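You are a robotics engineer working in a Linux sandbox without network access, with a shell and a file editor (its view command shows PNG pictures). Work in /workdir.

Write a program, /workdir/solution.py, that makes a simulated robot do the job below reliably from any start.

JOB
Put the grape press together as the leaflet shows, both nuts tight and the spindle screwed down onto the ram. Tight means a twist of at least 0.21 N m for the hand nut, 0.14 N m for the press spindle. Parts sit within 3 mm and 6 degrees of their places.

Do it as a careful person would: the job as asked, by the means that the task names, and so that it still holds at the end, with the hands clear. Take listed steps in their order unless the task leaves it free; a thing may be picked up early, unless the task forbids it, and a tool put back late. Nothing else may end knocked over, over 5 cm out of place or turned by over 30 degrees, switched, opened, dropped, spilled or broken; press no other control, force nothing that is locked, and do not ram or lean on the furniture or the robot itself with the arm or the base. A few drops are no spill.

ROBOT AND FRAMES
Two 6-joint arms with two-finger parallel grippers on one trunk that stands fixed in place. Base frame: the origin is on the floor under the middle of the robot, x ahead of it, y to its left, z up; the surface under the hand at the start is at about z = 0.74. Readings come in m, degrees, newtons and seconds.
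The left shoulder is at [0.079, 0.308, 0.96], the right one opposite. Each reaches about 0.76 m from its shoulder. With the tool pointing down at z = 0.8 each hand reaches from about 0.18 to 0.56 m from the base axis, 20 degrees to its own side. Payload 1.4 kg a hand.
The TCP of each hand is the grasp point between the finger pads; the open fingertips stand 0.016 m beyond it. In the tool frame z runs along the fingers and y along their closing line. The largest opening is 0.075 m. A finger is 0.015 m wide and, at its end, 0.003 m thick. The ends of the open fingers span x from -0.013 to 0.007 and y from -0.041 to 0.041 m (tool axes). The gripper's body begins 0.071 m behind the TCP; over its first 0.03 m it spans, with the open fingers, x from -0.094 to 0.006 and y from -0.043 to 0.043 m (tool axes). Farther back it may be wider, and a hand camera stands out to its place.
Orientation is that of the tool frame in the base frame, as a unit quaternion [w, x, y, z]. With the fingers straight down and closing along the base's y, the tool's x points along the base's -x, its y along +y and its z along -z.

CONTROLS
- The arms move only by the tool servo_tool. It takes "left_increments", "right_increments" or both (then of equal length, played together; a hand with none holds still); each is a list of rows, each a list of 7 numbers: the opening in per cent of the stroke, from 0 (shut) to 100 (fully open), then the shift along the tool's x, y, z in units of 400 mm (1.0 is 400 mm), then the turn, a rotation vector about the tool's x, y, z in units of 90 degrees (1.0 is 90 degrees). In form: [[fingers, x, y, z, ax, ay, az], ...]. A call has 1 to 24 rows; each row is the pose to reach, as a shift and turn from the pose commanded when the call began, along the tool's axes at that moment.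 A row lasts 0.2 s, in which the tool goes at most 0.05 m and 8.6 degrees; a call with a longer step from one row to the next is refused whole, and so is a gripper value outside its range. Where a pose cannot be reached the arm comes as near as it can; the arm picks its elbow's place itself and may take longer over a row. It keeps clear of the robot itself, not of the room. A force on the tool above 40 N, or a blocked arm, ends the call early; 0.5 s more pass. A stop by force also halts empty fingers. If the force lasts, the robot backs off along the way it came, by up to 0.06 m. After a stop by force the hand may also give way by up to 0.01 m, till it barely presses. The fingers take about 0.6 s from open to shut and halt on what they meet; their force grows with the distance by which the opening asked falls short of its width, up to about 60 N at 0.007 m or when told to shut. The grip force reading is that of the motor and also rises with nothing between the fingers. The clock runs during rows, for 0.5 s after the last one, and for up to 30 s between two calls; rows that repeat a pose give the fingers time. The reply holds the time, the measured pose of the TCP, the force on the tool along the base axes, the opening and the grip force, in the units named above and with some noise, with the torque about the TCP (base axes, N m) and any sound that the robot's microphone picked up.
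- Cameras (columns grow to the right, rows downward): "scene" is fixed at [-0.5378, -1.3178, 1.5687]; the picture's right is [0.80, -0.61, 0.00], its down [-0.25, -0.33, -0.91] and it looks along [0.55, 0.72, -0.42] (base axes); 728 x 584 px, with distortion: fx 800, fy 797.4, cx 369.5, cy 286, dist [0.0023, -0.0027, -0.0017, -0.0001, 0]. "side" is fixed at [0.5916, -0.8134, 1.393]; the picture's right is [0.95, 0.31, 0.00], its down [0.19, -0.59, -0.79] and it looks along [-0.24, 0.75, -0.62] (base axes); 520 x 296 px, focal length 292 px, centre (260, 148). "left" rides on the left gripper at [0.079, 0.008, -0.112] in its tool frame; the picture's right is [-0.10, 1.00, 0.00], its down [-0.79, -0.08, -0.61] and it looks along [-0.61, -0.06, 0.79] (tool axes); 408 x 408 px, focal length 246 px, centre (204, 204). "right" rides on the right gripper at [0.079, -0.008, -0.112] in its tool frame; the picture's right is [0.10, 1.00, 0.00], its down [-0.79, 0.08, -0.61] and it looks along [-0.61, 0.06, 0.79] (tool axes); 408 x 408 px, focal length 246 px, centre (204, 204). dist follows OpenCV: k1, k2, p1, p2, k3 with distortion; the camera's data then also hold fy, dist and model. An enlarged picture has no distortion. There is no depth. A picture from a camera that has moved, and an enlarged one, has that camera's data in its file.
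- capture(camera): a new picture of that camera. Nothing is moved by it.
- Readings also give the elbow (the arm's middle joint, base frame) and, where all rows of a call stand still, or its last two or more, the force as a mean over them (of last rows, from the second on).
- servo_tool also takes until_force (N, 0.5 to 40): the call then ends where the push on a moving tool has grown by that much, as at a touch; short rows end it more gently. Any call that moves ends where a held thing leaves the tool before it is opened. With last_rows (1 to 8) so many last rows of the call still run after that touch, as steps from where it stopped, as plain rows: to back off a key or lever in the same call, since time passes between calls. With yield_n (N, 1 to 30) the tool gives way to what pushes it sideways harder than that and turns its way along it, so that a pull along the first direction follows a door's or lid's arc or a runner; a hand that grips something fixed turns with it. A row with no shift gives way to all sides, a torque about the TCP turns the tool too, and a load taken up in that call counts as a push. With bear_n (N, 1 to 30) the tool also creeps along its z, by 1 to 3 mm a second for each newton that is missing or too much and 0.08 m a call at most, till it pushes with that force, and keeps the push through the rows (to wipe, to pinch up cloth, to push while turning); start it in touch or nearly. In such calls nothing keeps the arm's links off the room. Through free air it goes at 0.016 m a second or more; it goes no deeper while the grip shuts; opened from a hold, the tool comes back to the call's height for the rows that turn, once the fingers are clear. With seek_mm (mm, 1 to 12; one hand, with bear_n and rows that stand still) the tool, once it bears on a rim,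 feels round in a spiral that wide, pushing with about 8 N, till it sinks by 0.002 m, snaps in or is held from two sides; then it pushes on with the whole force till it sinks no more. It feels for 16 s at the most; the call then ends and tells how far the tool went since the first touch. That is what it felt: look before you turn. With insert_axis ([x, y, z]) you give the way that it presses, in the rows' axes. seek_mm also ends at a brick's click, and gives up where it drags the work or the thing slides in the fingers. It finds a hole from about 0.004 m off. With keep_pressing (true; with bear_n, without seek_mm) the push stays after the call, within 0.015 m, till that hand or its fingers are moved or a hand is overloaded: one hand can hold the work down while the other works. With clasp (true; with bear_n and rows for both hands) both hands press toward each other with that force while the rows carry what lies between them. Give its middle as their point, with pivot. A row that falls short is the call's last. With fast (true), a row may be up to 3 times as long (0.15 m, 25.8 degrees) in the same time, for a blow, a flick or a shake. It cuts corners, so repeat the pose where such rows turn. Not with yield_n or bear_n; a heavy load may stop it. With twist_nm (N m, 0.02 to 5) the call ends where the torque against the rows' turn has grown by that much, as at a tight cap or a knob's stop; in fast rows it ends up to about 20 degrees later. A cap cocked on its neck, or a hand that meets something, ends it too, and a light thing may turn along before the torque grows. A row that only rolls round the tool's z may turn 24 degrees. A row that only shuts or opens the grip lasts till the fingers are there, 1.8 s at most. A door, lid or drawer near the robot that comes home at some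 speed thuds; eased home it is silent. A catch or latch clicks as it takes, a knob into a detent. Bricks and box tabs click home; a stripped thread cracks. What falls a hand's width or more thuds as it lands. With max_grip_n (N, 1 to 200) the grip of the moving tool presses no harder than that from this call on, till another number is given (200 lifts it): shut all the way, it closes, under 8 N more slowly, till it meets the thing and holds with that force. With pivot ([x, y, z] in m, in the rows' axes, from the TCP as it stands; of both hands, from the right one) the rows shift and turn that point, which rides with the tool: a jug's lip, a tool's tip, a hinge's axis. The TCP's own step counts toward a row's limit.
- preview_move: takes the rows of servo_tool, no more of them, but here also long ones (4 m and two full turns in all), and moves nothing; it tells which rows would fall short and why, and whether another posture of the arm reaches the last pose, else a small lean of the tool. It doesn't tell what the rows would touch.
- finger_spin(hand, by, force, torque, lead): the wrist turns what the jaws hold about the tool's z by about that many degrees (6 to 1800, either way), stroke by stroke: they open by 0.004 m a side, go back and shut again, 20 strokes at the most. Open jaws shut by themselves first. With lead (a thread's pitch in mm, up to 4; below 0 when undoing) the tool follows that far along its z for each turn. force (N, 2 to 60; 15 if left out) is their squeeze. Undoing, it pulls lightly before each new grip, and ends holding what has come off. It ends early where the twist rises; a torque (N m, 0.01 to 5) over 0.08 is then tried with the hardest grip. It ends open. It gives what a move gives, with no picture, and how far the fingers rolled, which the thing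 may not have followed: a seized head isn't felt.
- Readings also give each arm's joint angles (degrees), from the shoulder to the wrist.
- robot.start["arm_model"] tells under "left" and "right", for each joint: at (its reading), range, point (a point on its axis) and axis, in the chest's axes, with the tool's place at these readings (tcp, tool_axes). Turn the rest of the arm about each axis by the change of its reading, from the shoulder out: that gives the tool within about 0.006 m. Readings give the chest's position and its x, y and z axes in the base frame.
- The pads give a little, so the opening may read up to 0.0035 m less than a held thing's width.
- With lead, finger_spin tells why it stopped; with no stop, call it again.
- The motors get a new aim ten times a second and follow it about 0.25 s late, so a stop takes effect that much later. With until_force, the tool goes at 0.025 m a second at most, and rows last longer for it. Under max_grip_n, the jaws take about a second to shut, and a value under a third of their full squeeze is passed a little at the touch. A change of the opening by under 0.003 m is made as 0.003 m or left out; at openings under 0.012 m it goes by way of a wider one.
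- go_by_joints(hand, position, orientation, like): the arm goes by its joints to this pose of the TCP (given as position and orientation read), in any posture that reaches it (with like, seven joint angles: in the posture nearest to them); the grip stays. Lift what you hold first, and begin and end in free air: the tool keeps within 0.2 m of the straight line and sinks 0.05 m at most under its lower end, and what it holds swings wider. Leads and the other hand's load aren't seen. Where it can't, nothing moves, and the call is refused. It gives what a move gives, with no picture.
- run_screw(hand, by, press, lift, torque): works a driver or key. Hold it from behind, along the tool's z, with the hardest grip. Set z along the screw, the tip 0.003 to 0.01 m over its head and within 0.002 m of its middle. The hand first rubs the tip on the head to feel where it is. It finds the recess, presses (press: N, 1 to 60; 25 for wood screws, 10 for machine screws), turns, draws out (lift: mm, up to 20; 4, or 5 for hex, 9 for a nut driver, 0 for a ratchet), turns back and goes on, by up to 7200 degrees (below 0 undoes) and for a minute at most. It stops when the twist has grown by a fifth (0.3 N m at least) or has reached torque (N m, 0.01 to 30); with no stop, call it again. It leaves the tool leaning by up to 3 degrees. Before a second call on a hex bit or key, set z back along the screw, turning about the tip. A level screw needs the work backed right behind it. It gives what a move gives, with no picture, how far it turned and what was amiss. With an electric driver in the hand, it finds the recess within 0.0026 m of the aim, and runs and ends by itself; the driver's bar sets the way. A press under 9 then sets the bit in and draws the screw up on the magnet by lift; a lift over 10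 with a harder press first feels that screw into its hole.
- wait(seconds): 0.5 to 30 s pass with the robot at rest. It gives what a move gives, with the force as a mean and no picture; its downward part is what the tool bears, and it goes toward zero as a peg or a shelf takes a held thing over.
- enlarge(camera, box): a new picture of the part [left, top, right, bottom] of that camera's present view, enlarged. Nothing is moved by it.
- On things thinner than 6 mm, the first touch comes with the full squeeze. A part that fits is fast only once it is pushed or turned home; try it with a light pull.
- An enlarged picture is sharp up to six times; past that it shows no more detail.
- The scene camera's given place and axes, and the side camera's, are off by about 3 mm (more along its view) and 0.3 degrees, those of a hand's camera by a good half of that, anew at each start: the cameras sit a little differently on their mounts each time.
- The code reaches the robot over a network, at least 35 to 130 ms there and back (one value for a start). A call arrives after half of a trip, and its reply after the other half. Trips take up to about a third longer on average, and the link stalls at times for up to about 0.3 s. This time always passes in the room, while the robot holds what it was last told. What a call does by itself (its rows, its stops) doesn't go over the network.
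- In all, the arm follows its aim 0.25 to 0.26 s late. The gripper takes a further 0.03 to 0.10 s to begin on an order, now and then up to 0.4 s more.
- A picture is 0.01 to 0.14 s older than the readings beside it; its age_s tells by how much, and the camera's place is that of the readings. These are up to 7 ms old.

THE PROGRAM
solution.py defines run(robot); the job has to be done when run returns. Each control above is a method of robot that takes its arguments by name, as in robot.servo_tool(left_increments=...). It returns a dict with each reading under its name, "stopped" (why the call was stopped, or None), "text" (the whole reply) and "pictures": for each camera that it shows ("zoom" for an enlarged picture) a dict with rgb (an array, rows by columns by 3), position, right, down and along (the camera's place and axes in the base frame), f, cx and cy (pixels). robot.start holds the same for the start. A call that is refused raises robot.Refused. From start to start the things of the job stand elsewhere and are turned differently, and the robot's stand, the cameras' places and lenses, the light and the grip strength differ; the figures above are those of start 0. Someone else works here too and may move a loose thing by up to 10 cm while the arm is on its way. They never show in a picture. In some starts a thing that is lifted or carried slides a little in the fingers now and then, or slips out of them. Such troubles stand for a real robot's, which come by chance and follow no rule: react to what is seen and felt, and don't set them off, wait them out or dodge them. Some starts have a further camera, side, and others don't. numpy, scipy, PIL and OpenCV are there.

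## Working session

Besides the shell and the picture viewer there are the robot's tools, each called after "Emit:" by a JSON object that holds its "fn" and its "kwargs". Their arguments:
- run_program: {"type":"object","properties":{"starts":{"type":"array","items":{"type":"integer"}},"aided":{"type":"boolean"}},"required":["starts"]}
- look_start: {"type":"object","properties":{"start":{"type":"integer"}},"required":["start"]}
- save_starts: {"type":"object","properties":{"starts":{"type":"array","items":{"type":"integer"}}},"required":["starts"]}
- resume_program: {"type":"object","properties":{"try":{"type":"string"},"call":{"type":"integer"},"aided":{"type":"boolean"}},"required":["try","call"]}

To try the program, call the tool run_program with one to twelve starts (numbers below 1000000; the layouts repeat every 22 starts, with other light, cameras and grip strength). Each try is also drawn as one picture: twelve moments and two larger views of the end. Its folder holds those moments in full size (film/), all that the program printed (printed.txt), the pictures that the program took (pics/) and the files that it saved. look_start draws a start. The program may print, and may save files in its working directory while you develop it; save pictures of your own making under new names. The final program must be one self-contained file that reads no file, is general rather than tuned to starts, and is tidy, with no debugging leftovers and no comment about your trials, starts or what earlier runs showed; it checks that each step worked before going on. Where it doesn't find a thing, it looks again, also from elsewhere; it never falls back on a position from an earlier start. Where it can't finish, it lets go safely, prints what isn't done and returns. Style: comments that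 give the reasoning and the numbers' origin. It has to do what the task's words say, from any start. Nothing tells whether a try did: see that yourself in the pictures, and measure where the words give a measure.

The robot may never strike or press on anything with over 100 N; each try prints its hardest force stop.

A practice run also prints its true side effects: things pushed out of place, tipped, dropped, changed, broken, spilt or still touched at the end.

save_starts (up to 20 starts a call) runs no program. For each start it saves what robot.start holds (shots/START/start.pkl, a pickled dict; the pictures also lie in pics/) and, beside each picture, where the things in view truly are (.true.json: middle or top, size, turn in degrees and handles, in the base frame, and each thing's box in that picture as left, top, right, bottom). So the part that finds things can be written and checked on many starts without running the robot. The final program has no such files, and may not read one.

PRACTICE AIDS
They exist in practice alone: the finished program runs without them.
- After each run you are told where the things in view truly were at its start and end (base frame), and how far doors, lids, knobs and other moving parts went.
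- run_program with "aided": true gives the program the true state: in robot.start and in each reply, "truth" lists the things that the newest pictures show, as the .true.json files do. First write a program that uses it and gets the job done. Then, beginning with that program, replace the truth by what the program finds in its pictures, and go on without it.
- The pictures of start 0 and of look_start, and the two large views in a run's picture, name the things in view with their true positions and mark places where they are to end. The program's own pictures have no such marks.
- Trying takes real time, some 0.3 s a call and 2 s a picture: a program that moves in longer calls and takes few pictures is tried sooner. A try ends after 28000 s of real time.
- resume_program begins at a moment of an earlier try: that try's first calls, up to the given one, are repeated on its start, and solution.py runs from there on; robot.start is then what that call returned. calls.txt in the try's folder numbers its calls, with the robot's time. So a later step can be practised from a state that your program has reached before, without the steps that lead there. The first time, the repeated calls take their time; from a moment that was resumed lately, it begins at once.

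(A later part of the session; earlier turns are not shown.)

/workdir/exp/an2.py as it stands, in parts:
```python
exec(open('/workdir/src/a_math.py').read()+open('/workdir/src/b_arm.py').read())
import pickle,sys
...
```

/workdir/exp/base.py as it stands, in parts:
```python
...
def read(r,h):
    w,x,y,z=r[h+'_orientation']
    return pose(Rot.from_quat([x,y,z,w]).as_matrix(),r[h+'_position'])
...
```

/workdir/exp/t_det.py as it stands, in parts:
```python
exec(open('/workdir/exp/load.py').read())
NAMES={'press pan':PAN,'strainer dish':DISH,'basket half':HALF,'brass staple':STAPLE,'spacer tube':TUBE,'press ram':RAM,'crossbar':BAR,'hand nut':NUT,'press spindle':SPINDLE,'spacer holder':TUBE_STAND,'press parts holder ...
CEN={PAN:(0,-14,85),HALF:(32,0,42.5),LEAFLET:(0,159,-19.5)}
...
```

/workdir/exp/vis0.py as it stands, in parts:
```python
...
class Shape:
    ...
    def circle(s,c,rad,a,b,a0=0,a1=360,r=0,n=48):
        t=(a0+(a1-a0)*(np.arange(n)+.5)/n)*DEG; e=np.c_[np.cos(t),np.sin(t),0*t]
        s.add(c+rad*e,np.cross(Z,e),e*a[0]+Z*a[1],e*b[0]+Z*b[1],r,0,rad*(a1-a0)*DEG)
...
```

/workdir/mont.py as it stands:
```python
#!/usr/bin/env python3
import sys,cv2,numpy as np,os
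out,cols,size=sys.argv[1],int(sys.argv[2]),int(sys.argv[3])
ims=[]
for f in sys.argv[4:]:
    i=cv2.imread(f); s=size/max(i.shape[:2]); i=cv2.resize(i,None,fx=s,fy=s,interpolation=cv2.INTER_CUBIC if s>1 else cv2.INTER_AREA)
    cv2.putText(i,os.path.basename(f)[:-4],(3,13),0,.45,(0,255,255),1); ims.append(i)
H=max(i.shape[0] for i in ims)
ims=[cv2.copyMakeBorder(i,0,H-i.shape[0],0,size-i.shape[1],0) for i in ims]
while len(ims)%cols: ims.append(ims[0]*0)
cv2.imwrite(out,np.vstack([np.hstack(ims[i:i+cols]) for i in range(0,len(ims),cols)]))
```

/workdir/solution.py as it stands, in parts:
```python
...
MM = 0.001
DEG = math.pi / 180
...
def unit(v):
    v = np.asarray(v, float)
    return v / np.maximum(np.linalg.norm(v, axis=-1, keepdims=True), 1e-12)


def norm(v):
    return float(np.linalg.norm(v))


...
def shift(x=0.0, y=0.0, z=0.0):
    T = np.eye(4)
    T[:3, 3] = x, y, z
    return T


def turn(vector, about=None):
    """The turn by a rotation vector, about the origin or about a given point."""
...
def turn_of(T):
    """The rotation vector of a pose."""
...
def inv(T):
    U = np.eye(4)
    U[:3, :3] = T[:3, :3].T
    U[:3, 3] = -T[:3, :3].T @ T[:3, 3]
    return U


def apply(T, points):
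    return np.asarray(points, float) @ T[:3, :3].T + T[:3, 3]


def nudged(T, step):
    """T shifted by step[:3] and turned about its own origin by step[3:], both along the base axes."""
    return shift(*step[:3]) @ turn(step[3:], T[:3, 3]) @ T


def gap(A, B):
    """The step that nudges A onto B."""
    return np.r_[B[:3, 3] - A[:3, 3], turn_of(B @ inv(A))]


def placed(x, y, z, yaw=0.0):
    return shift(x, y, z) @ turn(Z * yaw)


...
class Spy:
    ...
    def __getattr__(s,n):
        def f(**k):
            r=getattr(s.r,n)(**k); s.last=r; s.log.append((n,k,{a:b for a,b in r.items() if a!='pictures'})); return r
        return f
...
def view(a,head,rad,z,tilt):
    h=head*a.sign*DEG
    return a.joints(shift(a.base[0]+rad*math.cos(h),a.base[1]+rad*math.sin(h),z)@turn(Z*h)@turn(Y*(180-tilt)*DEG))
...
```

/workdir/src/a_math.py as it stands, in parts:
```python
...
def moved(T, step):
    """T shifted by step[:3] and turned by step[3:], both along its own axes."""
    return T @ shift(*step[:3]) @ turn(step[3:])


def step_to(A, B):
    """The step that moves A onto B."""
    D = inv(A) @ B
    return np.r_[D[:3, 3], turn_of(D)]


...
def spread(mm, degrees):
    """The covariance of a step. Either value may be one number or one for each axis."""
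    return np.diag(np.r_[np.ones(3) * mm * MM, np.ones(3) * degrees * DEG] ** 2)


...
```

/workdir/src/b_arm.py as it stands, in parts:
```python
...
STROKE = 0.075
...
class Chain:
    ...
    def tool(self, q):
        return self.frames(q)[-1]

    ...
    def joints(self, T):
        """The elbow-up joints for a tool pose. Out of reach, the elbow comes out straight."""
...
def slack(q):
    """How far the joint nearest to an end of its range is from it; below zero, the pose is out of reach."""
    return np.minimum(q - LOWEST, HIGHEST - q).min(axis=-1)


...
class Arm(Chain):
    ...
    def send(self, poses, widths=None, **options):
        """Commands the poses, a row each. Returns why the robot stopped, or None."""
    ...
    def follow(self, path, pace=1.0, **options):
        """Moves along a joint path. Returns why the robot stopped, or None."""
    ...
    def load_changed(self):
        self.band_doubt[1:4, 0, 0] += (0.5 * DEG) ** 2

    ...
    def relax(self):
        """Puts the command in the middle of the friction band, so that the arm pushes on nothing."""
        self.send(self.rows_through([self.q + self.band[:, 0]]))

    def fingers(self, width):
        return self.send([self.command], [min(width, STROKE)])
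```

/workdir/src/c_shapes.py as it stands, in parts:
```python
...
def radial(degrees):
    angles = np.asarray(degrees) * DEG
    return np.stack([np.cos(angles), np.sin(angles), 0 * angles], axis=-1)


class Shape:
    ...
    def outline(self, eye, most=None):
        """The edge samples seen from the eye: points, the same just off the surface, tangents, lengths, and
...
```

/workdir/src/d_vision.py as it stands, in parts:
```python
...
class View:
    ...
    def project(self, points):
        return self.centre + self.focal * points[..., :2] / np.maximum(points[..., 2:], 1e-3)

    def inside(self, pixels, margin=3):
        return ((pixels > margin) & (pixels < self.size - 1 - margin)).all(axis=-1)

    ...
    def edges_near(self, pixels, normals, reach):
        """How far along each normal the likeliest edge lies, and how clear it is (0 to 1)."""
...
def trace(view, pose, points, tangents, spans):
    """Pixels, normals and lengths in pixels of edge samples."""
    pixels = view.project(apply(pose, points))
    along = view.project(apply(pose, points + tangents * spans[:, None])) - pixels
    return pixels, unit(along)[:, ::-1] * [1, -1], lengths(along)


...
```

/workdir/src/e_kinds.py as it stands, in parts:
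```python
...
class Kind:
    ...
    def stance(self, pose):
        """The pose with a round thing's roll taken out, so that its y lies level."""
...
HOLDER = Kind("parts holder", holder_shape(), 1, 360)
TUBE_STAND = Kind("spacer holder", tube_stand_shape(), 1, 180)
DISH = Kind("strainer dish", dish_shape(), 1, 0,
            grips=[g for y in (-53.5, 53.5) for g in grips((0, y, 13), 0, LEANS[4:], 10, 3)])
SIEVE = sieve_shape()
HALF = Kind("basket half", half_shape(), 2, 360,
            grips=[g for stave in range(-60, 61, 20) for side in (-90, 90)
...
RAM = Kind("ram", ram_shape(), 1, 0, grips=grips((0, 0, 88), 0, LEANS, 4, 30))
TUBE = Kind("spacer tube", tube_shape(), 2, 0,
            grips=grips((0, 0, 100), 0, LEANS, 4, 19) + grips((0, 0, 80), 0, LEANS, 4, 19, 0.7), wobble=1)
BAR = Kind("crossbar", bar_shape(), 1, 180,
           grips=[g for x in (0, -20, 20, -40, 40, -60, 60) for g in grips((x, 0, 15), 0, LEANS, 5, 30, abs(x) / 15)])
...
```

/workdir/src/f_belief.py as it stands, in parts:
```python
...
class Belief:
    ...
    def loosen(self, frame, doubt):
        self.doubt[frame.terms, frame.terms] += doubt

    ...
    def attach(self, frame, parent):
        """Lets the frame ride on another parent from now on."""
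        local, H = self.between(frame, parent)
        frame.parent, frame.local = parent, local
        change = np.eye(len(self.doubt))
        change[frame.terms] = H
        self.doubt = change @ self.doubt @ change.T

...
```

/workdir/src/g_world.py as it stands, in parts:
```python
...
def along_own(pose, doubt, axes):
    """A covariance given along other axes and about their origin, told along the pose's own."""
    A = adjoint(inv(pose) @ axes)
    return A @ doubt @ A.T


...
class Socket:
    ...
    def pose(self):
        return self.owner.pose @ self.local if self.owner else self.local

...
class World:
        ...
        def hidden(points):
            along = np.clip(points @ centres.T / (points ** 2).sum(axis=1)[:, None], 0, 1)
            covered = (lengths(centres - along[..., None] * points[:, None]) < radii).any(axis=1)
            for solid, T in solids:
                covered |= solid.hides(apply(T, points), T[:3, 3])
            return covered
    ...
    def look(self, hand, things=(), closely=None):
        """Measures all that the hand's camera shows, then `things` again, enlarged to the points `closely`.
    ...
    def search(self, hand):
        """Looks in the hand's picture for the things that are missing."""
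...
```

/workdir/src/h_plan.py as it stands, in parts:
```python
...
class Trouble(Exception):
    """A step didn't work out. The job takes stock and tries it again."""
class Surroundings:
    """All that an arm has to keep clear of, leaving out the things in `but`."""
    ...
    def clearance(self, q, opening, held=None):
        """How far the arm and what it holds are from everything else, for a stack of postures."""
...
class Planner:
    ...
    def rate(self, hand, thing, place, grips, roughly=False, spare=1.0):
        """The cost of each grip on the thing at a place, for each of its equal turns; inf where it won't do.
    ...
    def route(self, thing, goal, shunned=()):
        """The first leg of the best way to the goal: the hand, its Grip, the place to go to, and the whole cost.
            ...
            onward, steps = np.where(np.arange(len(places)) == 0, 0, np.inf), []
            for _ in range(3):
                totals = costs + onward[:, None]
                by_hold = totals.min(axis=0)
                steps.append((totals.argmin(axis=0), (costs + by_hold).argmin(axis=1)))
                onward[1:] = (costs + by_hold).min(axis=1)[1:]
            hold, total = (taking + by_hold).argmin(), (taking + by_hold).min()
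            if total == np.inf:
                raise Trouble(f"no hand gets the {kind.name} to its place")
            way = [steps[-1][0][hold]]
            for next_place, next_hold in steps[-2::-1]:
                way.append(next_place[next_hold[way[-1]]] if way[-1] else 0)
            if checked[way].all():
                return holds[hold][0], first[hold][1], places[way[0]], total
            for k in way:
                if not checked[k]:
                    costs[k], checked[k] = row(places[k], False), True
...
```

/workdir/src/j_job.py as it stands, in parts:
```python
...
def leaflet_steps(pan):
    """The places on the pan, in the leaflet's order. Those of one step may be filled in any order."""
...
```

```bash
cd /workdir; cat > src/i_work.py <<'E'


# ---------------------------------------------------------------------------
# What a hand can do
# ---------------------------------------------------------------------------
FULL_GRIP = 200         # as max_grip_n, no limit
PARKED = 62, 0.2, 1.03, 10
# Heading outward from the shoulder (degrees), distance, height and the tool's lean. At these heights
# the fingers pass over the tallest thing, the leaflet, whose top is at 1.0 m.
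LOOKOUTS = ([(-25, 0.22, 1.0, 0), (-62, 0.24, 1.0, 3), (-45, 0.38, 1.05, 22), (-8, 0.38, 1.05, 22),
             (30, 0.38, 1.05, 22), (25, 0.22, 1.0, 0)],
            [(70, 0.22, 1.0, 0), (110, 0.2, 1.0, 0), (68, 0.38, 1.05, 22), (10, 0.47, 1.05, 25), (-28, 0.47, 1.05, 25),
             (-60, 0.36, 1.03, 12), (-40, 0.19, 1.0, -8), (0, 0.18, 1.0, -8)])


class Worker:
    def __init__(self, world, planner, hand):
        self.world, self.planner, self.hand, self.arm = world, planner, hand, hand.arm
        self.parked = False

    @property
    def held(self):
        return next((thing for thing in self.world.known() if thing.parent is self.hand), None)

    # --- moving

    def run(self, path, pace=1.0, **options):
        """Goes through true postures. Only a stop that was asked for is returned; any other is Trouble."""
        self.parked = False
        stopped = self.arm.follow(np.asarray(path) - self.hand.offset, pace, **options)
        if stopped and not options:
            raise Trouble(f"the {self.arm.side} arm was stopped: {stopped}")
        return stopped

    def slide(self, T, step=10 * MM):
        """Takes the tool straight to a pose, by `step` a row."""
        way = gap(self.hand.pose, T)
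        count = math.ceil(max(norm(way[:3]), 0.15 * norm(way[3:]), 1e-6) / step)
        path = self.arm.joints(np.array([nudged(self.hand.pose, way * (k + 1) / count) for k in range(count)]))
        if slack(path[-1] - self.hand.offset) < -2 * DEG:
            raise Trouble(f"the {self.arm.side} arm doesn't reach")
        self.run(path)

    def settle(self, T, within, tip=(0, 0, 0)):
        self.arm.settle(self.arm.joints(T) - self.hand.offset, within, tip)

    def travel(self, q):
        held = self.held
        for via in Surroundings(self.world, self.hand).path(q, max(self.arm.opening, self.arm.width), held):
            self.run([via], 0.7 if held else 1.0)

    def roomy(self, T):
        """The nearest pose over T, straight up or up toward the shoulder, that has room to come and go."""
        inward = unit((self.arm.base - T[:3, 3]) * (X + Y))
        around, best = Surroundings(self.world, self.hand), []
        for way in (Z, Z + 0.5 * inward, Z + 1.5 * inward):
            rises = np.arange(0, 0.12, 0.008) / norm(way)
            poses = np.array([shift(*way * rise) @ T for rise in rises])
            q = self.arm.joints(poses)
            room = around.clearance(q, max(self.arm.opening, self.arm.width), self.held)
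            reached = slack(q - self.hand.offset) > min(2 * DEG, slack(q[0] - self.hand.offset) - DEG)
            passable = np.minimum.accumulate(reached & (room > min(room[0], 5 * MM) - 1.5 * MM))
            best += zip(np.minimum(room, ROOM)[passable] - 0.05 * rises[passable] * norm(way) ** 2, poses[passable])
        return max(best, key=lambda entry: entry[0])[1]

    def rise(self):
        T = self.roomy(self.hand.pose)
        if norm(gap(self.hand.pose, T)) > 4 * MM:
            self.slide(T)

    def go_to(self, heading, distance, height, lean):
        yaw = self.arm.sign * heading * DEG
        place = self.arm.base[:2] + distance * radial(yaw / DEG)[:2]
        self.travel(self.arm.joints(placed(*place, height, yaw) @ turn(Y * (180 - lean) * DEG)))

    def park(self):
        if not self.parked:
            self.rise()
            self.go_to(*PARKED)
            self.parked = True

    # --- looking

    def study(self, thing, place=None):
        """Measures a thing closely, and with it what it is to be put on."""
        points = apply(thing.pose, thing.shape.skin)
        wanted = [thing] + ([other for other in self.world.known() if place.owner in (other, other.parent)]
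                            if place and place.owner else [])
        if place and place.guided:
            points = np.vstack([points, points - Z * 0.02])
        seen = self.world.look(self.hand, wanted, np.vstack([points + 0.012, points - 0.012]))
        if thing not in seen and thing.held:
            # It may have swung about the line between the pads.
            self.world.belief.loosen(thing, along_own(thing.pose, spread((4, 1, 4), (3, 12, 3)), self.hand.pose))
            seen = self.world.look(self.hand, wanted, np.vstack([points + 0.025, points - 0.025]))
        if thing not in seen or (place and place.owner and place.owner not in seen):
            raise Trouble(f"the {(place.owner if thing in seen else thing).kind.name} isn't seen where it should be")

    # --- taking and putting

    def best_turn(self, thing, place, grip):
        costs = self.planner.rate(self.hand, thing, place, [grip], spare=0.3)[0]
        if costs.min() == np.inf:
            raise Trouble(f"no room for the hand at the {thing.kind.name}")
        return thing.kind.turns[costs.argmin()]

    def reach_for(self, thing, grip, spin):
        """Brings the open fingers round a thing. `spin` is the one of its equal turns to take it by."""
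        def target(back):
            return thing.place.pose @ spin @ grip.pose @ shift(0, 0, -back)

        planned, known = target(0), self.world.known()
        self.arm.width = min(grip.width + GAP, STROKE)
        self.travel(self.arm.joints(self.roomy(target(REACH_IN))))
        self.study(thing)
        if len(self.world.known()) < len(known) or norm(gap(planned, target(0)) * [1, 1, 1, 0.1, 0.1, 0.1]) > 20 * MM:
            raise Trouble("something has been moved")
        self.slide(target(0.6 * REACH_IN))
        self.settle(target(0.6 * REACH_IN), 1.2 * MM)
        self.study(thing)
        self.slide(target(0), 5 * MM)
        self.settle(target(0), 1.0 * MM)

    def pick(self, thing, grip):
        place, belief = thing.place, self.world.belief
        spin = self.best_turn(thing, place, grip)
        self.reach_for(thing, grip, spin)
        self.arm.fingers(0, max_grip_n=FULL_GRIP)
        if abs(self.arm.opening - grip.square.width + 1.5 * MM) > 5 * MM:
            self.let_go(grip.width)
            raise Trouble(f"the fingers didn't shut on the {thing.kind.name} as they should")
        # The pads bring the part to their middle and square it up; along them it stays where it was.
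        error = grip.square.pose
        error = inv(spin @ error) @ inv(thing.place.pose) @ self.hand.pose
        squared = np.r_[error[:3, 3], turn_of(error)] * [0, 1, 0, 1, 0, 1]
        belief.attach(thing, self.hand)
        thing.local, thing.socket = moved(UPRIGHT, squared) @ thing.local, None
        doubt = spread(1, (2.5, 2, 2.5)) + np.outer(squared, squared) / 3
        belief.loosen(thing, along_own(thing.pose, doubt, self.hand.pose))
        self.arm.load_changed()
        start = self.hand.pose
        for stop in place.way[::-1]:
            if norm(stop) > 10 * MM:
                self.slide(shift(*stop) @ start, 8 * MM)
        self.rise()
        self.study(thing)

    def let_go(self, width):
        """Opens the fingers and draws them back."""
        self.arm.relax()
        self.arm.fingers(width + GAP)
        self.arm.load_changed()
        self.slide(self.hand.pose @ shift(0, 0, -REACH_IN), 7 * MM)

    def put(self, thing, place):
        spin = self.best_turn(thing, place, thing.grip)

        def target(stop):
            return shift(*stop) @ place.pose @ spin @ thing.grip.pose

        def line_up(stop, within):
            for _ in range(4):
                if norm(gap(self.hand.pose, target(stop))[:3]) > 4 * MM:
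                    self.slide(target(stop), 8 * MM)
                self.settle(target(stop), within * 0.7, thing.local[:3, 3])
                self.study(thing, place)
                off = gap(self.hand.pose @ inv(thing.grip.pose), shift(*stop) @ place.pose @ spin)
                if norm(off[:2]) + thing.shape.radius * abs(off[5]) < within and abs(off[2]) < 2 * MM:
                    break

        self.travel(self.arm.joints(self.roomy(target(place.way[0]))))
        self.study(thing, place)
        for stop in place.way[:-1]:
            line_up(stop, 2 * MM if place.owner else 5 * MM)
        last = place.way[-1]
        for miss in (0, 0, X, -X, Y, -Y):
            line_up(last + miss * MM, 0.8 * MM if place.owner else 3 * MM)
            if self.lower(target(0 * Z + miss * MM), last):
                break
            self.slide(target(last), 5 * MM)
        else:
            raise Trouble(f"the {thing.kind.name} doesn't go down into its place")
        belief, width = self.world.belief, thing.grip.width
        belief.attach(thing, place.owner)
        thing.socket = place if place.owner else None
        thing.local = moved(thing.local, step_to(thing.pose, place.pose @ spin @ inv(thing.kind.stance(UPRIGHT)))
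                            * 0)
        belief.loosen(thing, spread(1.5, 1.5))
        self.let_go(width)
        self.study(thing, place)
        self.rise()

    def lower(self, T, way):
        """Lowers a part from `way` over its place until it is seated. The arm is soft, so if the part is held
        up the tool just lags behind, with a push of about a newton for every 3 mm."""
        height = norm(way)
        for left in [*np.arange(height - 16 * MM, 0, -30 * MM), -4 * MM]:
            self.slide(shift(*unit(way) * left) @ T, 5 * MM if 0 < left < height - 20 * MM else 3 * MM)
            if self.hand.pose[2, 3] - T[2, 3] > max(left, -3.5 * MM) + 7 * MM:
                return False
        return True
E
python3 - <<'E'
s=open('/workdir/src/b_arm.py').read()
s=s.replace('''    def fingers(self, width):
        return self.send([self.command], [min(width, STROKE)])''','''    def fingers(self, width, **options):
        return self.send([self.command], [min(width, STROKE)], **options)''')
open('/workdir/src/b_arm.py','w').write(s)
s=open('/workdir/src/i_work.py').read()
s=s.replace('''        thing.local = moved(thing.local, step_to(thing.pose, place.pose @ spin @ inv(thing.kind.stance(UPRIGHT)))
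                            * 0)
''','')
s=s.replace('''        error = grip.square.pose
        error = inv(spin @ error) @ inv(thing.place.pose) @ self.hand.pose
''','''        error = inv(thing.place.pose @ spin @ grip.square.pose) @ self.hand.pose
''')
open('/workdir/src/i_work.py','w').write(s)
E
cat >> src/j_job.py <<'E'


class Job:
    def __init__(self, robot):
        self.world = World(robot)
        self.planner = Planner(self.world)
        self.workers = {hand: Worker(self.world, self.planner, hand) for hand in self.world.hands}
        self.pan = self.world.one(PAN)
        self.steps = leaflet_steps(self.pan)

    def worker(self, hand):
        """The hand's Worker, once the other arm is out of its way."""
        for other in self.workers.values():
            if other.hand is not hand:
                other.park()
        return self.workers[hand]

    def survey(self, wanted):
        """Looks from one place after another until the wanted things are all found."""
        for lookouts in LOOKOUTS:
            for hand in sorted(self.workers, key=lambda hand: self.workers[hand].parked):
                for lookout in lookouts:
                    if all(thing.known for thing in wanted):
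                        return
                    worker = self.worker(hand)
                    worker.arm.width = 10 * MM
                    worker.go_to(*lookout)
                    self.world.look(hand)
                    self.world.search(hand)

    def fill(self, goal):
        """Brings a part to its place on the press."""
        while True:
            loose = [thing for thing in self.world.all(goal.kind) if thing.known and thing.parent is not self.pan]
            loose = [thing for thing in loose if thing.held] or loose
            routes = []
            for thing in loose:
                try:
                    routes.append((*self.planner.route(thing, goal), thing))
                except Trouble:
                    continue
            hand, grip, place, _, thing = min(routes, key=lambda route: route[3])
            worker = self.worker(hand)
            if not thing.held:
                worker.pick(thing, grip)
                continue
            worker.put(thing, place)
            if place is goal:
                return

    def do(self):
        for worker in self.workers.values():
            worker.park()
        self.survey(self.world.things)
        for step in self.steps:
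            for goal in sorted(step, key=lambda goal: -apply(goal.pose, goal.kind.shape.middle)[0]):
                self.fill(goal)
        for worker in self.workers.values():
            worker.park()


def run(robot):
    Job(robot).do()
E
cat > exp/dbg.py <<'E'


# ======== development hooks
import pickle,time,traceback,sys
np.set_printoptions(precision=1,suppress=True,linewidth=200)
_L=open('say.txt','w'); G={'pic':0,'call':0,'t':0,'truth':[]}
def say(*a): print('[%d]'%G['call'],*a,file=_L,flush=True)
def v6(s): return '(%s|%s)'%(' '.join('%.1f'%(x/MM) for x in s[:3]),' '.join('%.1f'%(x/DEG) for x in s[3:]))
NAMES={'press pan':PAN,'strainer dish':DISH,'basket half':HALF,'brass staple':STAPLE,'spacer tube':TUBE,'press ram':RAM,'crossbar':BAR,'hand nut':NUT,'press spindle':SPINDLE,'spacer holder':TUBE_STAND,'press parts holder':HOLDER,'press leaflet':LEAFLET}
CEN={PAN:(0,-14,85),HALF:(32,0,42.5),LEAFLET:(0,159,-19.5)}
def centre(kind,pose): return apply(pose,np.array(CEN[kind])*MM if kind in CEN else kind.shape.middle)
class Spy:
    def __init__(s,r): s.r=r; s.start=r.start; s.log=[]; s.Refused=r.Refused
    def __getattr__(s,n):
        def f(**k):
            G['call']+=1
            try: r=getattr(s.r,n)(**k)
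            except s.Refused as e: say('REFUSED',n,e); raise
            G['last']=r; G['t']=r.get('time_s',G['t'])
            if r.get('pictures') and 'truth' in r: t=r['truth']; G['truth']=t['things'] if isinstance(t,dict) else t
            if r.get('stopped'): say('STOP',r['stopped'])
            snd=[l for l in r.get('text','').splitlines() if 'sound' in l.lower() or 'heard' in l.lower()]
            if snd: say('SOUND',snd)
            s.log.append((n,k,{a:b for a,b in r.items() if a not in('pictures','truth')})); return r
        return f
def wrapm(cls,name,before=None,after=None):
    f=getattr(cls,name)
    def g(s,*a,**k):
        if before: before(s,*a,**k)
        r=f(s,*a,**k)
        if after: after(s,r,*a,**k)
        return r
    setattr(cls,name,g)
def tr(thing):
    c=[t for t in G['truth'] if NAMES.get(t['name']) is thing.kind]
    return min(c,key=lambda t:norm(centre(thing.kind,thing.pose)-t['centre'])) if c else None
def flush_pic():
    if G.get('im') is not None and G.get('drawn'): cv2.imwrite('ov%04d.jpg'%G['imcall'],G['im'],[cv2.IMWRITE_JPEG_QUALITY,85])
    G['im']=None
def _pic(s,view,camera,points=None):
    flush_pic(); G['im']=cv2.resize(view.rgb.astype('u1')[...,::-1],None,fx=1.5,fy=1.5,interpolation=cv2.INTER_CUBIC); G['imcall']=G['call']; G['drawn']=0; G['zoom']=points is not None
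wrapm(World,'picture',after=_pic)
def status(fit,im,k=1.5):
    v=fit.view; p,l,t,s,_=fit.shape.outline(inv(fit.pose)[:3,3]); ok=v.inside(v.project(apply(fit.pose,p)))
    if fit.hidden: ok&=~fit.hidden(l)
    if ok.sum()<2: return
    px,nr,_=trace(v,fit.pose,p[ok],t[ok],s[ok]); off,cl=v.edges_near(px,nr,2)
    for u,o,c in zip((px+.5)*k-.5,off,cl): cv2.circle(im,tuple((u*16).round().astype(int)),16,(0,255,0) if c>.25 and abs(o)<1.3 else (255,128,0) if c>.25 else (0,0,255),-1,cv2.LINE_AA,4)
def _fit(s,fit,view,camera,thing,*a,**k): G['fit']=fit
wrapm(World,'fit',after=_fit)
_track=World.track
def track(s,view,camera,thing):
    G['fit']=None; b=inv(camera.pose)@thing.pose; r=_track(s,view,camera,thing); f=G['fit']
    if f is not None and f.pixels>0:
        status(f,G['im']); G['drawn']=1
        if thing in G.get('watch',()) or r is False:
            G.setdefault('notes',[]).append('%s%s %s %.2f/%.2f/%.2f d%.1f'%('z:' if G['zoom'] else '',thing.kind.name.split()[-1][:4],{True:'ok',False:'GONE',None:'no'}[r],f.share,f.support,f.colour,norm(apply(inv(camera.pose)@thing.pose,thing.shape.middle)-apply(b,thing.shape.middle))/MM))
    return r
World.track=track
_study=Worker.study
def study(s,thing,place=None,*a,**k):
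    G['watch']=[thing]+([place.owner] if place and place.owner else []); G['notes']=[]
    try: return _study(s,thing,place,*a,**k)
    finally:
        o=''; t=tr(thing)
        if place:
            o='miss'+v6(place.miss(thing)); tp=place.owner and tr(place.owner)
            if t and tp:
                R=turn(-Z*tp['yaw']*DEG)[:3,:3]; e=place.owner.pose[:3,:3].T@(centre(thing.kind,thing.pose)-centre(place.owner.kind,place.owner.pose))-R@np.subtract(t['centre'],tp['centre']); o+=' err%s t%s'%(e/MM,t['tilt'])
        elif t: o='tilt%s'%t['tilt']
        say('  study',', '.join(G['notes']),o); G['watch']=[]; flush_pic()
Worker.study=study
def lean(T): return math.acos(-T[2,2])/DEG
wrapm(Worker,'pick',lambda s,t,g:say('PICK',s.arm.side,t.kind.name,'at',t.middle/MM,'cost %.1f'%g.cost,'t=%.0f'%G['t']),lambda s,r,t,g:say(' held',v6(step_to(g.square.pose,t.grip.pose)),'open %.1f'%(s.arm.opening/MM),'tilt %.0f'%lean(s.hand.pose)))
wrapm(Worker,'put',lambda s,t,p:say('PUT',s.arm.side,t.kind.name,p.owner and p.owner.kind.name,p.pose[:3,3]/MM,'t=%.0f'%G['t']))
wrapm(Worker,'settle',lambda s,*a:G.update(c0=G['call'],e0=gap(s.hand.pose,a[0])),lambda s,r,T,*a:say('   settle',v6(G['e0']),G['call']-G['c0'],v6(gap(s.hand.pose,T))))
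wrapm(Worker,'lower',None,lambda s,r,T,*a:say('   lower',r,v6(gap(T,s.hand.pose))))
wrapm(Worker,'travel',lambda s,q:G.update(c0=G['call']),lambda s,r,q:say('   travel',G['call']-G['c0'],v6(gap(s.arm.tool(q),s.hand.pose))))
def _conf(s,r,thing,camera,rivals):
    t=tr(thing); say('  confirm',thing.kind.name,r,'%.2f'%rivals[0][0].support,'%.2f'%G['fit'].support,thing.middle/MM,t and (centre(thing.kind,thing.pose)-t['centre'])/MM)
wrapm(World,'confirm',after=_conf)
wrapm(Job,'survey',None,lambda s,r,*a:say('SURVEY missing',[t.kind.name for t in s.world.things if not t.known]))
_ti=Trouble.__init__
def _tinit(s,*a):
    _ti(s,*a)
    if 'no hand gets' not in a[0]: say('TROUBLE',*a); print('T%d'%G['call'],*a)
Trouble.__init__=_tinit
_run=run
def run(robot):
    robot=Spy(robot); t0=time.time(); c0=time.process_time()
    try: _run(robot)
    except BaseException: say(traceback.format_exc()); print(traceback.format_exc()[-500:])
    finally:
        flush_pic(); pickle.dump(robot.log,open('log.pkl','wb')); print('calls',G['call'],'real %.0f cpu %.0f sim %.0f'%(time.time()-t0,time.process_time()-c0,G['t']))
E
cat > build.sh <<'E'
#!/bin/bash
cd /workdir; cat src/*.py "$@" > solution.py; python3 -m pyflakes solution.py 2>/dev/null | head; python3 -c "import ast;ast.parse(open('/workdir/solution.py').read())"
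E
chmod +x build.sh; ./build.sh exp/dbg.py
```

```text
(no output)
```

Emit:
{"fn": "run_program", "kwargs": {"starts": [0], "aided": true}}

```text
start 0: the program ran to its end; ended at 285 s after 261 calls; force stops 0; side effects: bp half1 is still touched; picture: runs/017_start0/film.png
truly, at the start (base frame, m): press pan middle [0.465, 0.045, 0.825], turned -95.0 degrees; strainer dish middle [0.306, 0.262, 0.748], turned 113.0 degrees; basket half middle [0.606, 0.268, 0.782], turned 91.0 degrees; basket half middle [0.525, 0.382, 0.782], turned -82.0 degrees; brass staple middle [0.595, -0.315, 0.759], turned 69.0 degrees; spacer tube middle [0.31, 0.405, 0.812], turned -91.0 degrees; brass staple middle [0.5, -0.406, 0.759], turned -59.0 degrees; spacer tube middle [0.38, 0.404, 0.812], turned -91.0 degrees; press ram middle [0.425, -0.258, 0.79], turned -30.0 degrees; crossbar middle [0.26, -0.173, 0.751], turned 88.0 degrees; hand nut middle [0.432, -0.363, 0.749], turned -130.0 degrees; hand nut middle [0.32, -0.278, 0.749], turned -118.0 degrees; press spindle middle [0.426, -0.438, 0.757], turned 75.0 degrees; spacer holder middle [0.345, 0.405, 0.765], turned -91.0 degrees; press parts holder middle [0.545, -0.22, 0.76], turned -90.0 degrees
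truly, at the end (base frame, m): press pan middle [0.465, 0.045, 0.825], turned -95.0 degrees; strainer dish middle [0.485, 0.043, 0.761], turned -30.0 degrees; basket half middle [0.485, 0.075, 0.795], turned 86.0 degrees; basket half middle [0.485, 0.003, 0.807], turned -94.0 degrees; brass staple middle [0.595, -0.315, 0.759], turned 69.0 degrees; spacer tube middle [0.31, 0.405, 0.812], turned -91.0 degrees; brass staple middle [0.5, -0.406, 0.759], turned -59.0 degrees; spacer tube middle [0.38, 0.404, 0.812], turned -91.0 degrees; press ram middle [0.425, -0.258, 0.79], turned -30.0 degrees; crossbar middle [0.26, -0.173, 0.751], turned 88.0 degrees; hand nut middle [0.432, -0.363, 0.749], turned -130.0 degrees; hand nut middle [0.32, -0.278, 0.749], turned -118.0 degrees; press spindle middle [0.426, -0.438, 0.757], turned 75.0 degrees; press parts holder middle [0.545, -0.22, 0.76], turned -90.0 degrees; press leaflet middle [0.732, -0.046, 0.873], turned -101.0 degrees; spacer holder middle [0.345, 0.405, 0.765], turned -91.0 degrees
T261 the pan isn't seen where it should be
^^^^^^^^^^^^^^^^^^^^^^^^^^^^^^^^^^^^^^^^^^^^^^^^^^^^^^^
  File "solution.py", line 1893, in line_up
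    self.study(thing, place)
    ~~~~~~~~~~^^^^^^^^^^^^^^
  File "solution.py", line 2078, in study
    try: return _study(s,thing,place,*a,**k)
                ~~~~~~^^^^^^^^^^^^^^^^^^^^^^
  File "solution.py", line 1825, in study
    raise Trouble(f"the {(place.owner if thing in seen else thing).kind.name} isn't seen where it should be")
<run_path>.Trouble: the pan isn't seen where it should be

calls 261 real 302 cpu 83 sim 285
```

```bash
cd /workdir; cut -c1-190 runs/017_start0/say.txt | head -110; tail -3 runs/017_start0/calls.txt | cut -c1-200
```

```text
[1]    travel 1 (-1.8 1.0 1.6|0.3 -0.3 0.3)
[2]    travel 1 (-1.5 2.7 -1.6|-0.7 0.5 -0.4)
[3]    travel 1 (0.4 0.6 -0.5|0.2 0.5 0.7)
[6]   confirm leaflet False 0.69 0.52 [392.6   0.9 788.4] None
[7]   confirm basket half True 0.95 0.87 [526.5 376.6 782.4] [ 1.2 -3.5  0.4]
[8]   confirm basket half True 0.95 0.68 [605.9 263.9 782.5] [-0.1 -6.   0.5]
[9]   confirm ram True 0.97 0.91 [ 416.6 -258.2  790.1] [-8.4 -0.2  0.1]
[10]   confirm crossbar True 0.99 0.80 [ 249.8 -174.8  751. ] [-10.2  -1.8  -0. ]
[11]   confirm strainer dish True 0.89 1.00 [301.8 259.7 748.6] [-4.2 -2.3  0.6]
[12]   confirm spacer holder True 0.83 0.87 [341.6 402.9 767.3] [-3.4 -2.1  2.3]
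[13]   confirm spacer tube False 0.66 0.41 [603.  178.3 796.5] [ 223.  -225.7  -15.5]
[14]   confirm spindle True 0.92 0.69 [ 418.8 -432.4  757.3] [-7.2  5.6  0.3]
[15]   confirm nut True 0.99 0.87 [ 315.2 -276.7  748.9] [-4.8  1.3 -0.1]
[16]   confirm nut True 0.97 0.88 [ 428.2 -360.6  748.9] [-3.8  2.4 -0.1]
[17]    travel 1 (0.1 -0.3 0.8|0.1 0.0 -0.3)
[20]   confirm pan True 0.97 0.89 [457.8  45.9 826.3] [-6.5  0.8  0.1]
[21]   confirm leaflet True 0.99 0.93 [ 631.9 -151.2  788.4] None
[22]   confirm spacer tube False 0.69 0.45 [ 463.8 -185.8  796.5] [  83.8 -589.8  -15.5]
[23]    travel 1 (0.2 2.7 -0.5|0.5 -0.3 -0.0)
[26]   confirm staple False 0.67 0.45 [ 501.2 -407.7  758.7] [ 1.2 -1.7 -0.3]
[27]    travel 1 (2.4 2.3 -2.3|-0.1 0.5 0.4)
[30]   confirm staple False 0.80 0.49 [640.  260.  758.7] [ 45.  575.   -0.3]
[31]    travel 1 (-3.2 4.9 -2.4|0.5 0.2 0.6)
[34]   confirm spacer tube False 0.71 0.38 [694.6 742.8 796.5] [314.6 338.8 -15.5]
[35]   confirm staple False 0.75 0.36 [556.3 407.  758.7] [-38.7 722.   -0.3]
[36]    travel 1 (-1.7 1.7 0.6|-0.1 0.2 0.5)
[39]   confirm spacer tube True 0.76 0.78 [372.7 405.6 813.1] [-7.3  1.6  1.1]
[40]   confirm staple False 0.99 0.54 [643.  254.4 758.7] [ 48.  569.4  -0.3]
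[41]    travel 1 (-2.0 2.4 -0.3|0.6 0.1 0.2)
[42]    travel 1 (1.9 2.4 0.7|0.1 1.0 1.0)
[45]   confirm staple True 0.99 0.36 [ 509.9 -397.2  758.7] [ 9.9  8.8 -0.3]
[46]   confirm staple False 0.83 0.45 [ 640.  -305.9  746. ] [ 45.    9.1 -13. ]
[47]    travel 1 (2.3 0.9 -1.8|-0.2 -0.1 0.5)
[50]    travel 1 (2.5 2.5 -1.8|0.2 0.2 -1.0)
[53]   confirm spacer tube True 0.98 0.48 [299.7 414.  813.1] [-10.3   9.    1.1]
[54]    travel 1 (-5.2 2.1 -2.0|0.1 1.1 0.1)
[57]   confirm parts holder True 0.98 0.83 [ 553.4 -205.3  761.8] [ 8.4 14.7  1.8]
[58]   confirm staple True 0.96 0.59 [ 606.6 -298.8  758.7] [11.6 16.2 -0.3]
[58] SURVEY missing []
[59]    travel 1 (-2.9 5.0 0.4|0.1 0.0 -0.1)
[59] PICK left strainer dish at [300.  269.3 748.6] cost 0.0 t=106
[60]    travel 1 (-2.0 -4.6 0.4|-0.5 0.7 0.3)
[62]   study dish ok 1.00/1.00/0.99 d1.4, z:dish ok 1.00/1.00/0.98 d0.4 tilt0
[65]    settle (0.5 -1.1 1.7|-0.4 -0.3 0.0) 2 (-1.0 0.2 -1.0|0.0 0.2 -0.2)
[67]   study dish ok 1.00/1.00/0.99 d0.5, z:dish ok 1.00/1.00/0.98 d0.4 tilt0
[69]    settle (0.4 1.0 1.1|0.3 0.2 -0.3) 1 (0.0 -0.6 1.1|-0.4 -0.4 0.2)
[73]   study dish ok 1.00/1.00/0.99 d5.9, z:dish ok 1.00/1.00/0.97 d0.0 tilt0
[73]  held (5.4 0.7 1.0|0.3 0.2 0.0) open 3.1 tilt 0
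[73] PUT left strainer dish pan [480.6  56.1 752.1] t=118
[76]    travel 3 (-3.7 5.2 -6.1|0.1 0.8 0.4)
[78]   study pan ok 0.45/0.95/0.78 d3.5, dish ok 1.00/1.00/0.88 d0.0, z:dish ok 1.00/1.00/0.88 d0.0, z:pan ok 0.18/0.97/0.84 d0.3 miss(-1.7 -6.8 31.3|-1.0 -0.3 -0.0) err[-1.  -0.1 -0.2] t1
[83]    settle (4.4 -1.5 5.2|-0.2 -1.2 -0.1) 4 (0.1 1.1 0.3|-0.0 -0.3 0.4)
[85]   study pan ok 0.45/0.93/0.78 d2.7, dish ok 1.00/1.00/0.88 d0.0, z:dish ok 1.00/1.00/0.88 d0.0, z:pan ok 0.16/0.98/0.96 d0.1 miss(-1.6 0.2 24.1|-0.3 -0.1 -0.0) err[-0.6  0.3 -0.4] t0
[86]    settle (-1.7 -1.1 0.7|-0.2 -0.3 0.4) 1 (-0.5 1.2 -0.2|0.1 -0.1 -0.1)
[88]   study pan ok 0.45/0.94/0.78 d0.9, dish ok 1.00/1.00/0.88 d0.0, z:dish ok 1.00/1.00/0.88 d0.0, z:pan ok 0.15/0.99/0.93 d0.1 miss(0.4 0.7 24.1|-0.2 -0.1 -0.0) err[ 0.   0.1 -0.4] t0
[95]    settle (-0.7 0.1 -0.4|0.0 -0.1 -0.0) 6 (-0.3 -1.4 -0.9|-0.2 -0.1 -0.0)
[97]   study pan ok 0.43/0.91/0.66 d1.6, dish ok 1.00/1.00/0.88 d0.0, z:dish ok 1.00/1.00/0.88 d0.0, z:pan ok 0.16/0.90/0.92 d0.0 miss(0.9 -0.5 2.5|-0.3 0.1 -0.0) err[-0.6 -0.1 -1. ] t0
[98]    settle (0.7 0.2 -0.8|-0.3 -0.2 0.2) 1 (0.1 0.3 -0.6|0.0 -0.0 0.0)
[100]   study pan ok 0.43/0.91/0.68 d0.2, dish ok 1.00/1.00/0.88 d0.0, z:dish ok 1.00/1.00/0.88 d0.0, z:pan ok 0.15/0.93/0.91 d0.1 miss(0.6 -0.3 2.4|-0.2 0.0 -0.0) err[-0.6  0.3 -1.1] t0
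[101]    lower True (-0.6 -0.9 -0.4|-0.2 -0.3 0.1)
[106]   study pan ok 0.64/0.89/0.82 d0.7, dish ok 0.97/1.00/0.90 d0.8, z:dish ok 0.97/1.00/0.90 d0.1, z:pan ok 0.19/0.91/0.96 d0.1, z:dish ok 0.97/1.00/0.90 d0.0 miss(0.4 0.8 0.1|0.2 -0.3 -0
[106] PICK left basket half at [600.8 285.6 782.4] cost 0.8 t=148
[108]    travel 2 (2.5 -1.1 3.0|-0.0 -0.6 -0.4)
[110]   study half ok 0.83/0.90/0.82 d0.9, z:half ok 0.83/0.83/0.83 d0.5 tilt0
[115]    settle (-0.4 -1.4 -3.4|-0.3 0.5 0.0) 4 (-0.8 0.1 -0.8|-0.3 0.1 0.2)
[117]   study half ok 0.92/0.92/0.76 d0.7, z:half ok 0.92/0.88/0.79 d0.2 tilt0
[122]    settle (2.6 0.3 1.8|-0.0 -0.5 -0.3) 4 (0.5 -0.5 0.2|-0.2 -0.1 -0.1)
[127]   study half ok 0.84/0.91/0.79 d2.2, z:half ok 0.85/0.84/0.80 d0.2 tilt3
[127]  held (1.9 -1.8 0.6|-2.6 0.0 -0.8) open 8.6 tilt 47
[127] PUT left basket half pan [479.   53.7 752.2] t=171
[129]    travel 2 (-8.0 2.8 -7.5|0.3 1.9 -0.2)
[131]   study pan ok 0.20/0.95/0.86 d1.7, half ok 0.85/0.88/0.80 d0.1, z:half ok 0.85/0.85/0.86 d0.1, z:pan ok 0.20/0.96/0.88 d0.4 miss(12.8 13.4 86.2|1.8 -0.7 -0.6) err[1.1 0.3 0. ] t2
[134]    settle (7.0 -4.2 9.2|-0.8 -2.0 0.2) 2 (0.4 0.2 1.0|0.1 -0.1 -0.1)
[136]   study pan ok 0.18/0.94/0.85 d1.1, half ok 0.85/0.91/0.81 d0.0, z:half ok 0.85/0.85/0.87 d0.0, z:pan ok 0.18/0.96/0.89 d0.5 miss(8.3 2.3 93.1|0.1 0.1 -0.2) err[ 0.9 -0.5 -0.5] t0
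[138]    settle (2.0 1.4 1.9|0.0 -0.1 0.2) 2 (0.5 0.3 0.0|0.0 -0.1 0.1)
[140]   study pan ok 0.17/0.96/0.91 d0.4, half ok 0.85/0.91/0.80 d0.0, z:half ok 0.85/0.82/0.84 d0.1, z:pan ok 0.17/0.98/0.87 d0.3 miss(8.4 1.9 94.5|0.0 -0.0 -0.3) err[ 0.8 -0.2 -0. ] t0
[141]    settle (1.7 1.4 0.5|-0.0 -0.0 0.3) 1 (0.1 0.6 0.7|0.1 -0.2 -0.1)
[143]   study pan ok 0.17/0.95/0.90 d0.9, half ok 0.85/0.90/0.81 d0.0, z:half ok 0.85/0.85/0.86 d0.1, z:pan ok 0.16/0.98/0.88 d0.3 miss(8.0 1.1 95.0|-0.0 0.2 -0.1) err[ 1.2 -0.5 -0.6] t0
[145]    settle (1.1 1.7 0.1|0.2 0.0 0.1) 2 (-0.2 -1.0 0.6|-0.1 0.1 0.1)
[147]   study pan ok 0.17/0.93/0.89 d0.7, half ok 0.85/0.90/0.79 d0.0, z:half ok 0.85/0.86/0.86 d0.1, z:pan ok 0.17/0.97/0.88 d0.3 miss(10.5 1.3 93.2|-0.0 -0.2 -0.3) err[ 1.1 -0.5 -0.2] t0
[148]    settle (-0.6 0.2 -0.8|-0.2 -0.4 -0.2) 0 (-0.6 0.2 -0.8|-0.2 -0.4 -0.2)
[150]   study pan ok 0.19/0.95/0.95 d0.1, half ok 0.85/0.89/0.84 d0.1, z:half ok 0.85/0.86/0.85 d0.1, z:pan ok 0.14/0.92/0.94 d0.1 miss(10.4 -0.1 26.2|0.3 -0.2 0.0) err[ 1.3 -1.  -1.1] t0
[153]    settle (-2.4 1.0 1.1|0.1 -0.1 -0.5) 2 (0.4 -0.4 -0.7|-0.0 0.1 -0.1)
[155]   study pan ok 0.23/0.94/0.82 d1.3, half ok 0.85/0.88/0.81 d0.1, z:half ok 0.85/0.85/0.85 d0.0, z:pan ok 0.14/0.95/0.84 d0.3 miss(2.7 0.3 20.5|-0.1 -0.2 0.1) err[ 1.8 -0.3 -0.8] t0
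[156]    settle (0.4 -2.4 0.3|-0.2 0.1 -0.1) 1 (0.3 -0.6 0.5|-0.0 -0.1 -0.1)
[158]   study pan ok 0.23/0.93/0.95 d0.2, half ok 0.84/0.86/0.80 d0.1, z:half ok 0.85/0.85/0.85 d0.0, z:pan ok 0.15/0.93/0.94 d0.4 miss(0.3 1.2 20.4|-0.1 -0.1 -0.1) err[ 1.  -0.4 -1.1] t0
[161]    settle (0.3 -2.0 0.3|0.1 0.1 -0.2) 2 (-0.2 -0.1 -0.2|-0.1 0.1 0.1)
[163]   study pan ok 0.26/0.90/0.93 d0.4, half ok 0.79/0.88/0.80 d0.0, z:half ok 0.79/0.84/0.81 d0.0, z:pan ok 0.15/0.92/0.92 d0.2 miss(-0.2 0.5 1.5|-0.1 0.0 -0.1) err[ 0.4  0.3 -1. ] t0
[164]    lower True (0.9 -0.2 0.3|-0.3 -0.2 0.1)
[169]   study pan ok 0.29/0.90/0.98 d0.6, half ok 0.86/0.91/0.78 d1.6, z:half ok 0.86/0.85/0.81 d0.5, z:pan ok 0.14/0.96/0.96 d0.0, z:half ok 0.86/0.86/0.81 d0.2 miss(-1.9 -1.0 -0.3|0.1 -0.2
[170] PICK left basket half at [516.5 394.3 782.3] cost 1.1 t=205
[172]    travel 2 (3.5 2.6 1.6|0.9 -0.9 0.3)
[174]   study half ok 0.93/0.92/0.81 d2.6, z:half ok 0.93/0.88/0.80 d0.1 tilt0
[178]    settle (-4.8 -3.0 -4.5|-0.9 1.0 -0.2) 3 (-0.4 0.2 -0.6|0.1 -0.1 0.0)
[180]   study half ok 0.96/0.90/0.77 d1.7, z:half ok 0.96/0.91/0.79 d0.4 tilt0
[183]    settle (1.2 -0.4 0.2|0.1 -0.3 0.0) 2 (-0.9 0.2 -0.1|-0.1 0.1 0.0)
[188]   study half ok 0.88/0.92/0.80 d2.3, z:half ok 0.88/0.90/0.79 d0.1 tilt3
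[188]  held (1.2 1.5 -0.5|0.1 -0.1 0.2) open 7.8 tilt 38
[188] PUT left basket half pan [479.6  53.5 752.3] t=224
[190]    travel 2 (-5.3 3.6 -9.1|0.8 1.8 0.0)
[192]   study pan ok 0.15/0.95/0.75 d3.4, half ok 0.88/0.91/0.80 d0.0, z:half ok 0.88/0.89/0.81 d0.0, z:pan ok 0.13/1.00/0.81 d0.1 miss(2.7 -12.8 89.5|-2.1 1.1 -0.1) err[-0.4  0.6 -0.7] t2
[199]    settle (6.6 -3.3 8.6|-1.2 -1.8 -0.0) 6 (0.1 0.1 -0.6|-0.1 0.1 0.1)
[201]   study pan ok 0.15/0.98/0.76 d0.5, half ok 0.88/0.93/0.80 d0.0, z:half ok 0.88/0.87/0.81 d0.0, z:pan ok 0.15/0.99/0.77 d0.1 miss(9.9 -1.3 95.1|0.0 0.1 -0.3) err[-1.  -0.3 -0.5] t0
[202]    settle (-0.5 0.4 0.1|-0.1 -0.1 0.0) 0 (-0.5 0.4 0.1|-0.1 -0.1 0.0)
[204]   study pan ok 0.15/0.96/0.90 d0.4, half ok 0.85/0.90/0.68 d0.0, z:half ok 0.85/0.84/0.73 d0.0, z:pan ok 0.11/0.96/0.94 d0.0 miss(10.3 -0.6 26.1|-0.0 0.1 -0.3) err[-0.6  0.5 -0.5] t0
[208]    settle (0.5 2.6 -0.1|-0.3 -0.2 0.3) 3 (0.1 0.3 0.1|0.2 0.1 0.1)
[210]   study pan ok 0.11/0.96/0.94 d0.6, half ok 0.72/0.92/0.71 d0.1, z:half ok 0.72/0.82/0.76 d0.0, z:pan ok 0.08/0.96/0.97 d0.1 miss(1.0 -1.4 19.5|-0.0 -0.3 -0.3) err[-0.2 -0.4 -0.8] t0
[212]    settle (1.6 0.3 1.3|0.3 -0.1 0.3) 2 (-0.1 -0.2 0.2|-0.1 0.1 0.0)
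[214]   study pan ok 0.12/0.96/0.94 d0.3, half ok 0.72/0.89/0.69 d0.0, z:half ok 0.72/0.86/0.73 d0.1, z:pan ok 0.08/0.94/0.95 d0.0 miss(-0.1 -0.5 20.3|0.1 -0.0 -0.2) err[-1.1  0.4 -1.1] t0
[221]    settle (-2.9 2.1 -14.0|0.8 0.9 -0.2) 6 (-4.5 8.1 -7.3|1.8 1.1 0.5)
259 284.6 s go_by_joints
260 284.6 s capture
261 285.1 s enlarge
```

```bash
cd /workdir; cut -c1-330 runs/017_start0/say.txt | sed -n '83p;110,128p' | cut -c1-330; cd runs/017_start0; ls | head -20; python3 ../../mont.py /workdir/mine/m.png 3 560 ov0162.jpg ov0168.jpg ov0169.jpg ov0213.jpg ov0214.jpg ov0222.jpg
```

```text
[153]    settle (-2.4 1.0 1.1|0.1 -0.1 -0.5) 2 (0.4 -0.4 -0.7|-0.0 0.1 -0.1)
[221]    settle (-2.9 2.1 -14.0|0.8 0.9 -0.2) 6 (-4.5 8.1 -7.3|1.8 1.1 0.5)
[223]   study pan ok 0.10/0.88/0.96 d1.9, half ok 0.68/0.91/0.75 d0.1, z:half ok 0.69/0.84/0.78 d0.1, z:pan ok 0.07/0.94/0.92 d0.7 miss(10.0 6.3 11.2|1.2 -2.0 -1.1) err[-1.9 -0.9 -1.3] t2
[230]    settle (-4.4 7.6 -10.0|1.9 1.1 0.4) 6 (-4.4 6.5 -8.3|1.7 1.2 0.3)
[232]   study pan ok 0.11/0.92/0.92 d1.1, half ok 0.68/0.88/0.74 d0.1, z:half ok 0.69/0.83/0.78 d0.1, z:pan ok 0.07/0.90/0.93 d0.2 miss(8.8 6.7 11.4|1.3 -1.9 -0.3) err[-2.  -1.1 -1.1] t2
[239]    settle (-4.8 7.1 -9.7|1.8 1.3 0.3) 6 (-4.7 5.6 -7.9|1.3 1.2 0.3)
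[241]   study pan ok 0.11/0.79/0.91 d0.7, half ok 0.68/0.88/0.77 d0.1, z:half ok 0.69/0.85/0.75 d0.1, z:pan ok 0.08/0.84/0.91 d0.4 miss(7.9 7.1 11.5|1.4 -1.7 -0.4) err[-1.5 -2.8 -1.1] t2
[248]    settle (-5.3 6.0 -9.7|1.6 1.5 0.2) 6 (-4.9 5.4 -8.8|1.4 1.5 0.1)
[250]   study pan ok 0.12/0.88/0.95 d1.2, half ok 0.68/0.90/0.71 d0.1, z:half ok 0.72/0.84/0.77 d0.1, z:pan ok 0.08/0.93/0.97 d0.5 miss(7.3 8.1 11.7|1.6 -1.7 -0.2) err[-2.1 -1.8 -0.9] t3
[251]    lower False (4.0 -4.4 6.0|-1.4 -1.1 -0.1)
[259]    settle (-5.2 5.3 -8.2|1.1 1.2 -0.0) 6 (-4.0 3.6 -3.8|0.9 0.9 -0.0)
[261] TROUBLE the pan isn't seen where it should be
[261]   study pan no 0.13/0.36/0.74 d0.0, half ok 0.68/0.90/0.82 d0.2, z:half ok 0.69/0.82/0.82 d0.1, z:pan no 0.07/0.41/0.81 d0.0 miss(4.8 4.7 5.9|0.8 -1.2 0.1) err[-4.2 -5.5 -6. ] t3
[261] Traceback (most recent call last):
  File "solution.py", line 2106, in run
    try: _run(robot)
         ~~~~^^^^^^^
  File "solution.py", line 2015, in run
    Job(robot).do()
    ~~~~~~~~~~~~~^^
calls.txt
film
film.png
log.pkl
ov0018.jpg
ov0024.jpg
ov0028.jpg
ov0032.jpg
ov0037.jpg
ov0043.jpg
ov0048.jpg
ov0051.jpg
ov0055.jpg
ov0061.jpg
ov0062.jpg
ov0066.jpg
ov0067.jpg
ov0072.jpg
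ov0073.jpg
ov0077.jpg
```

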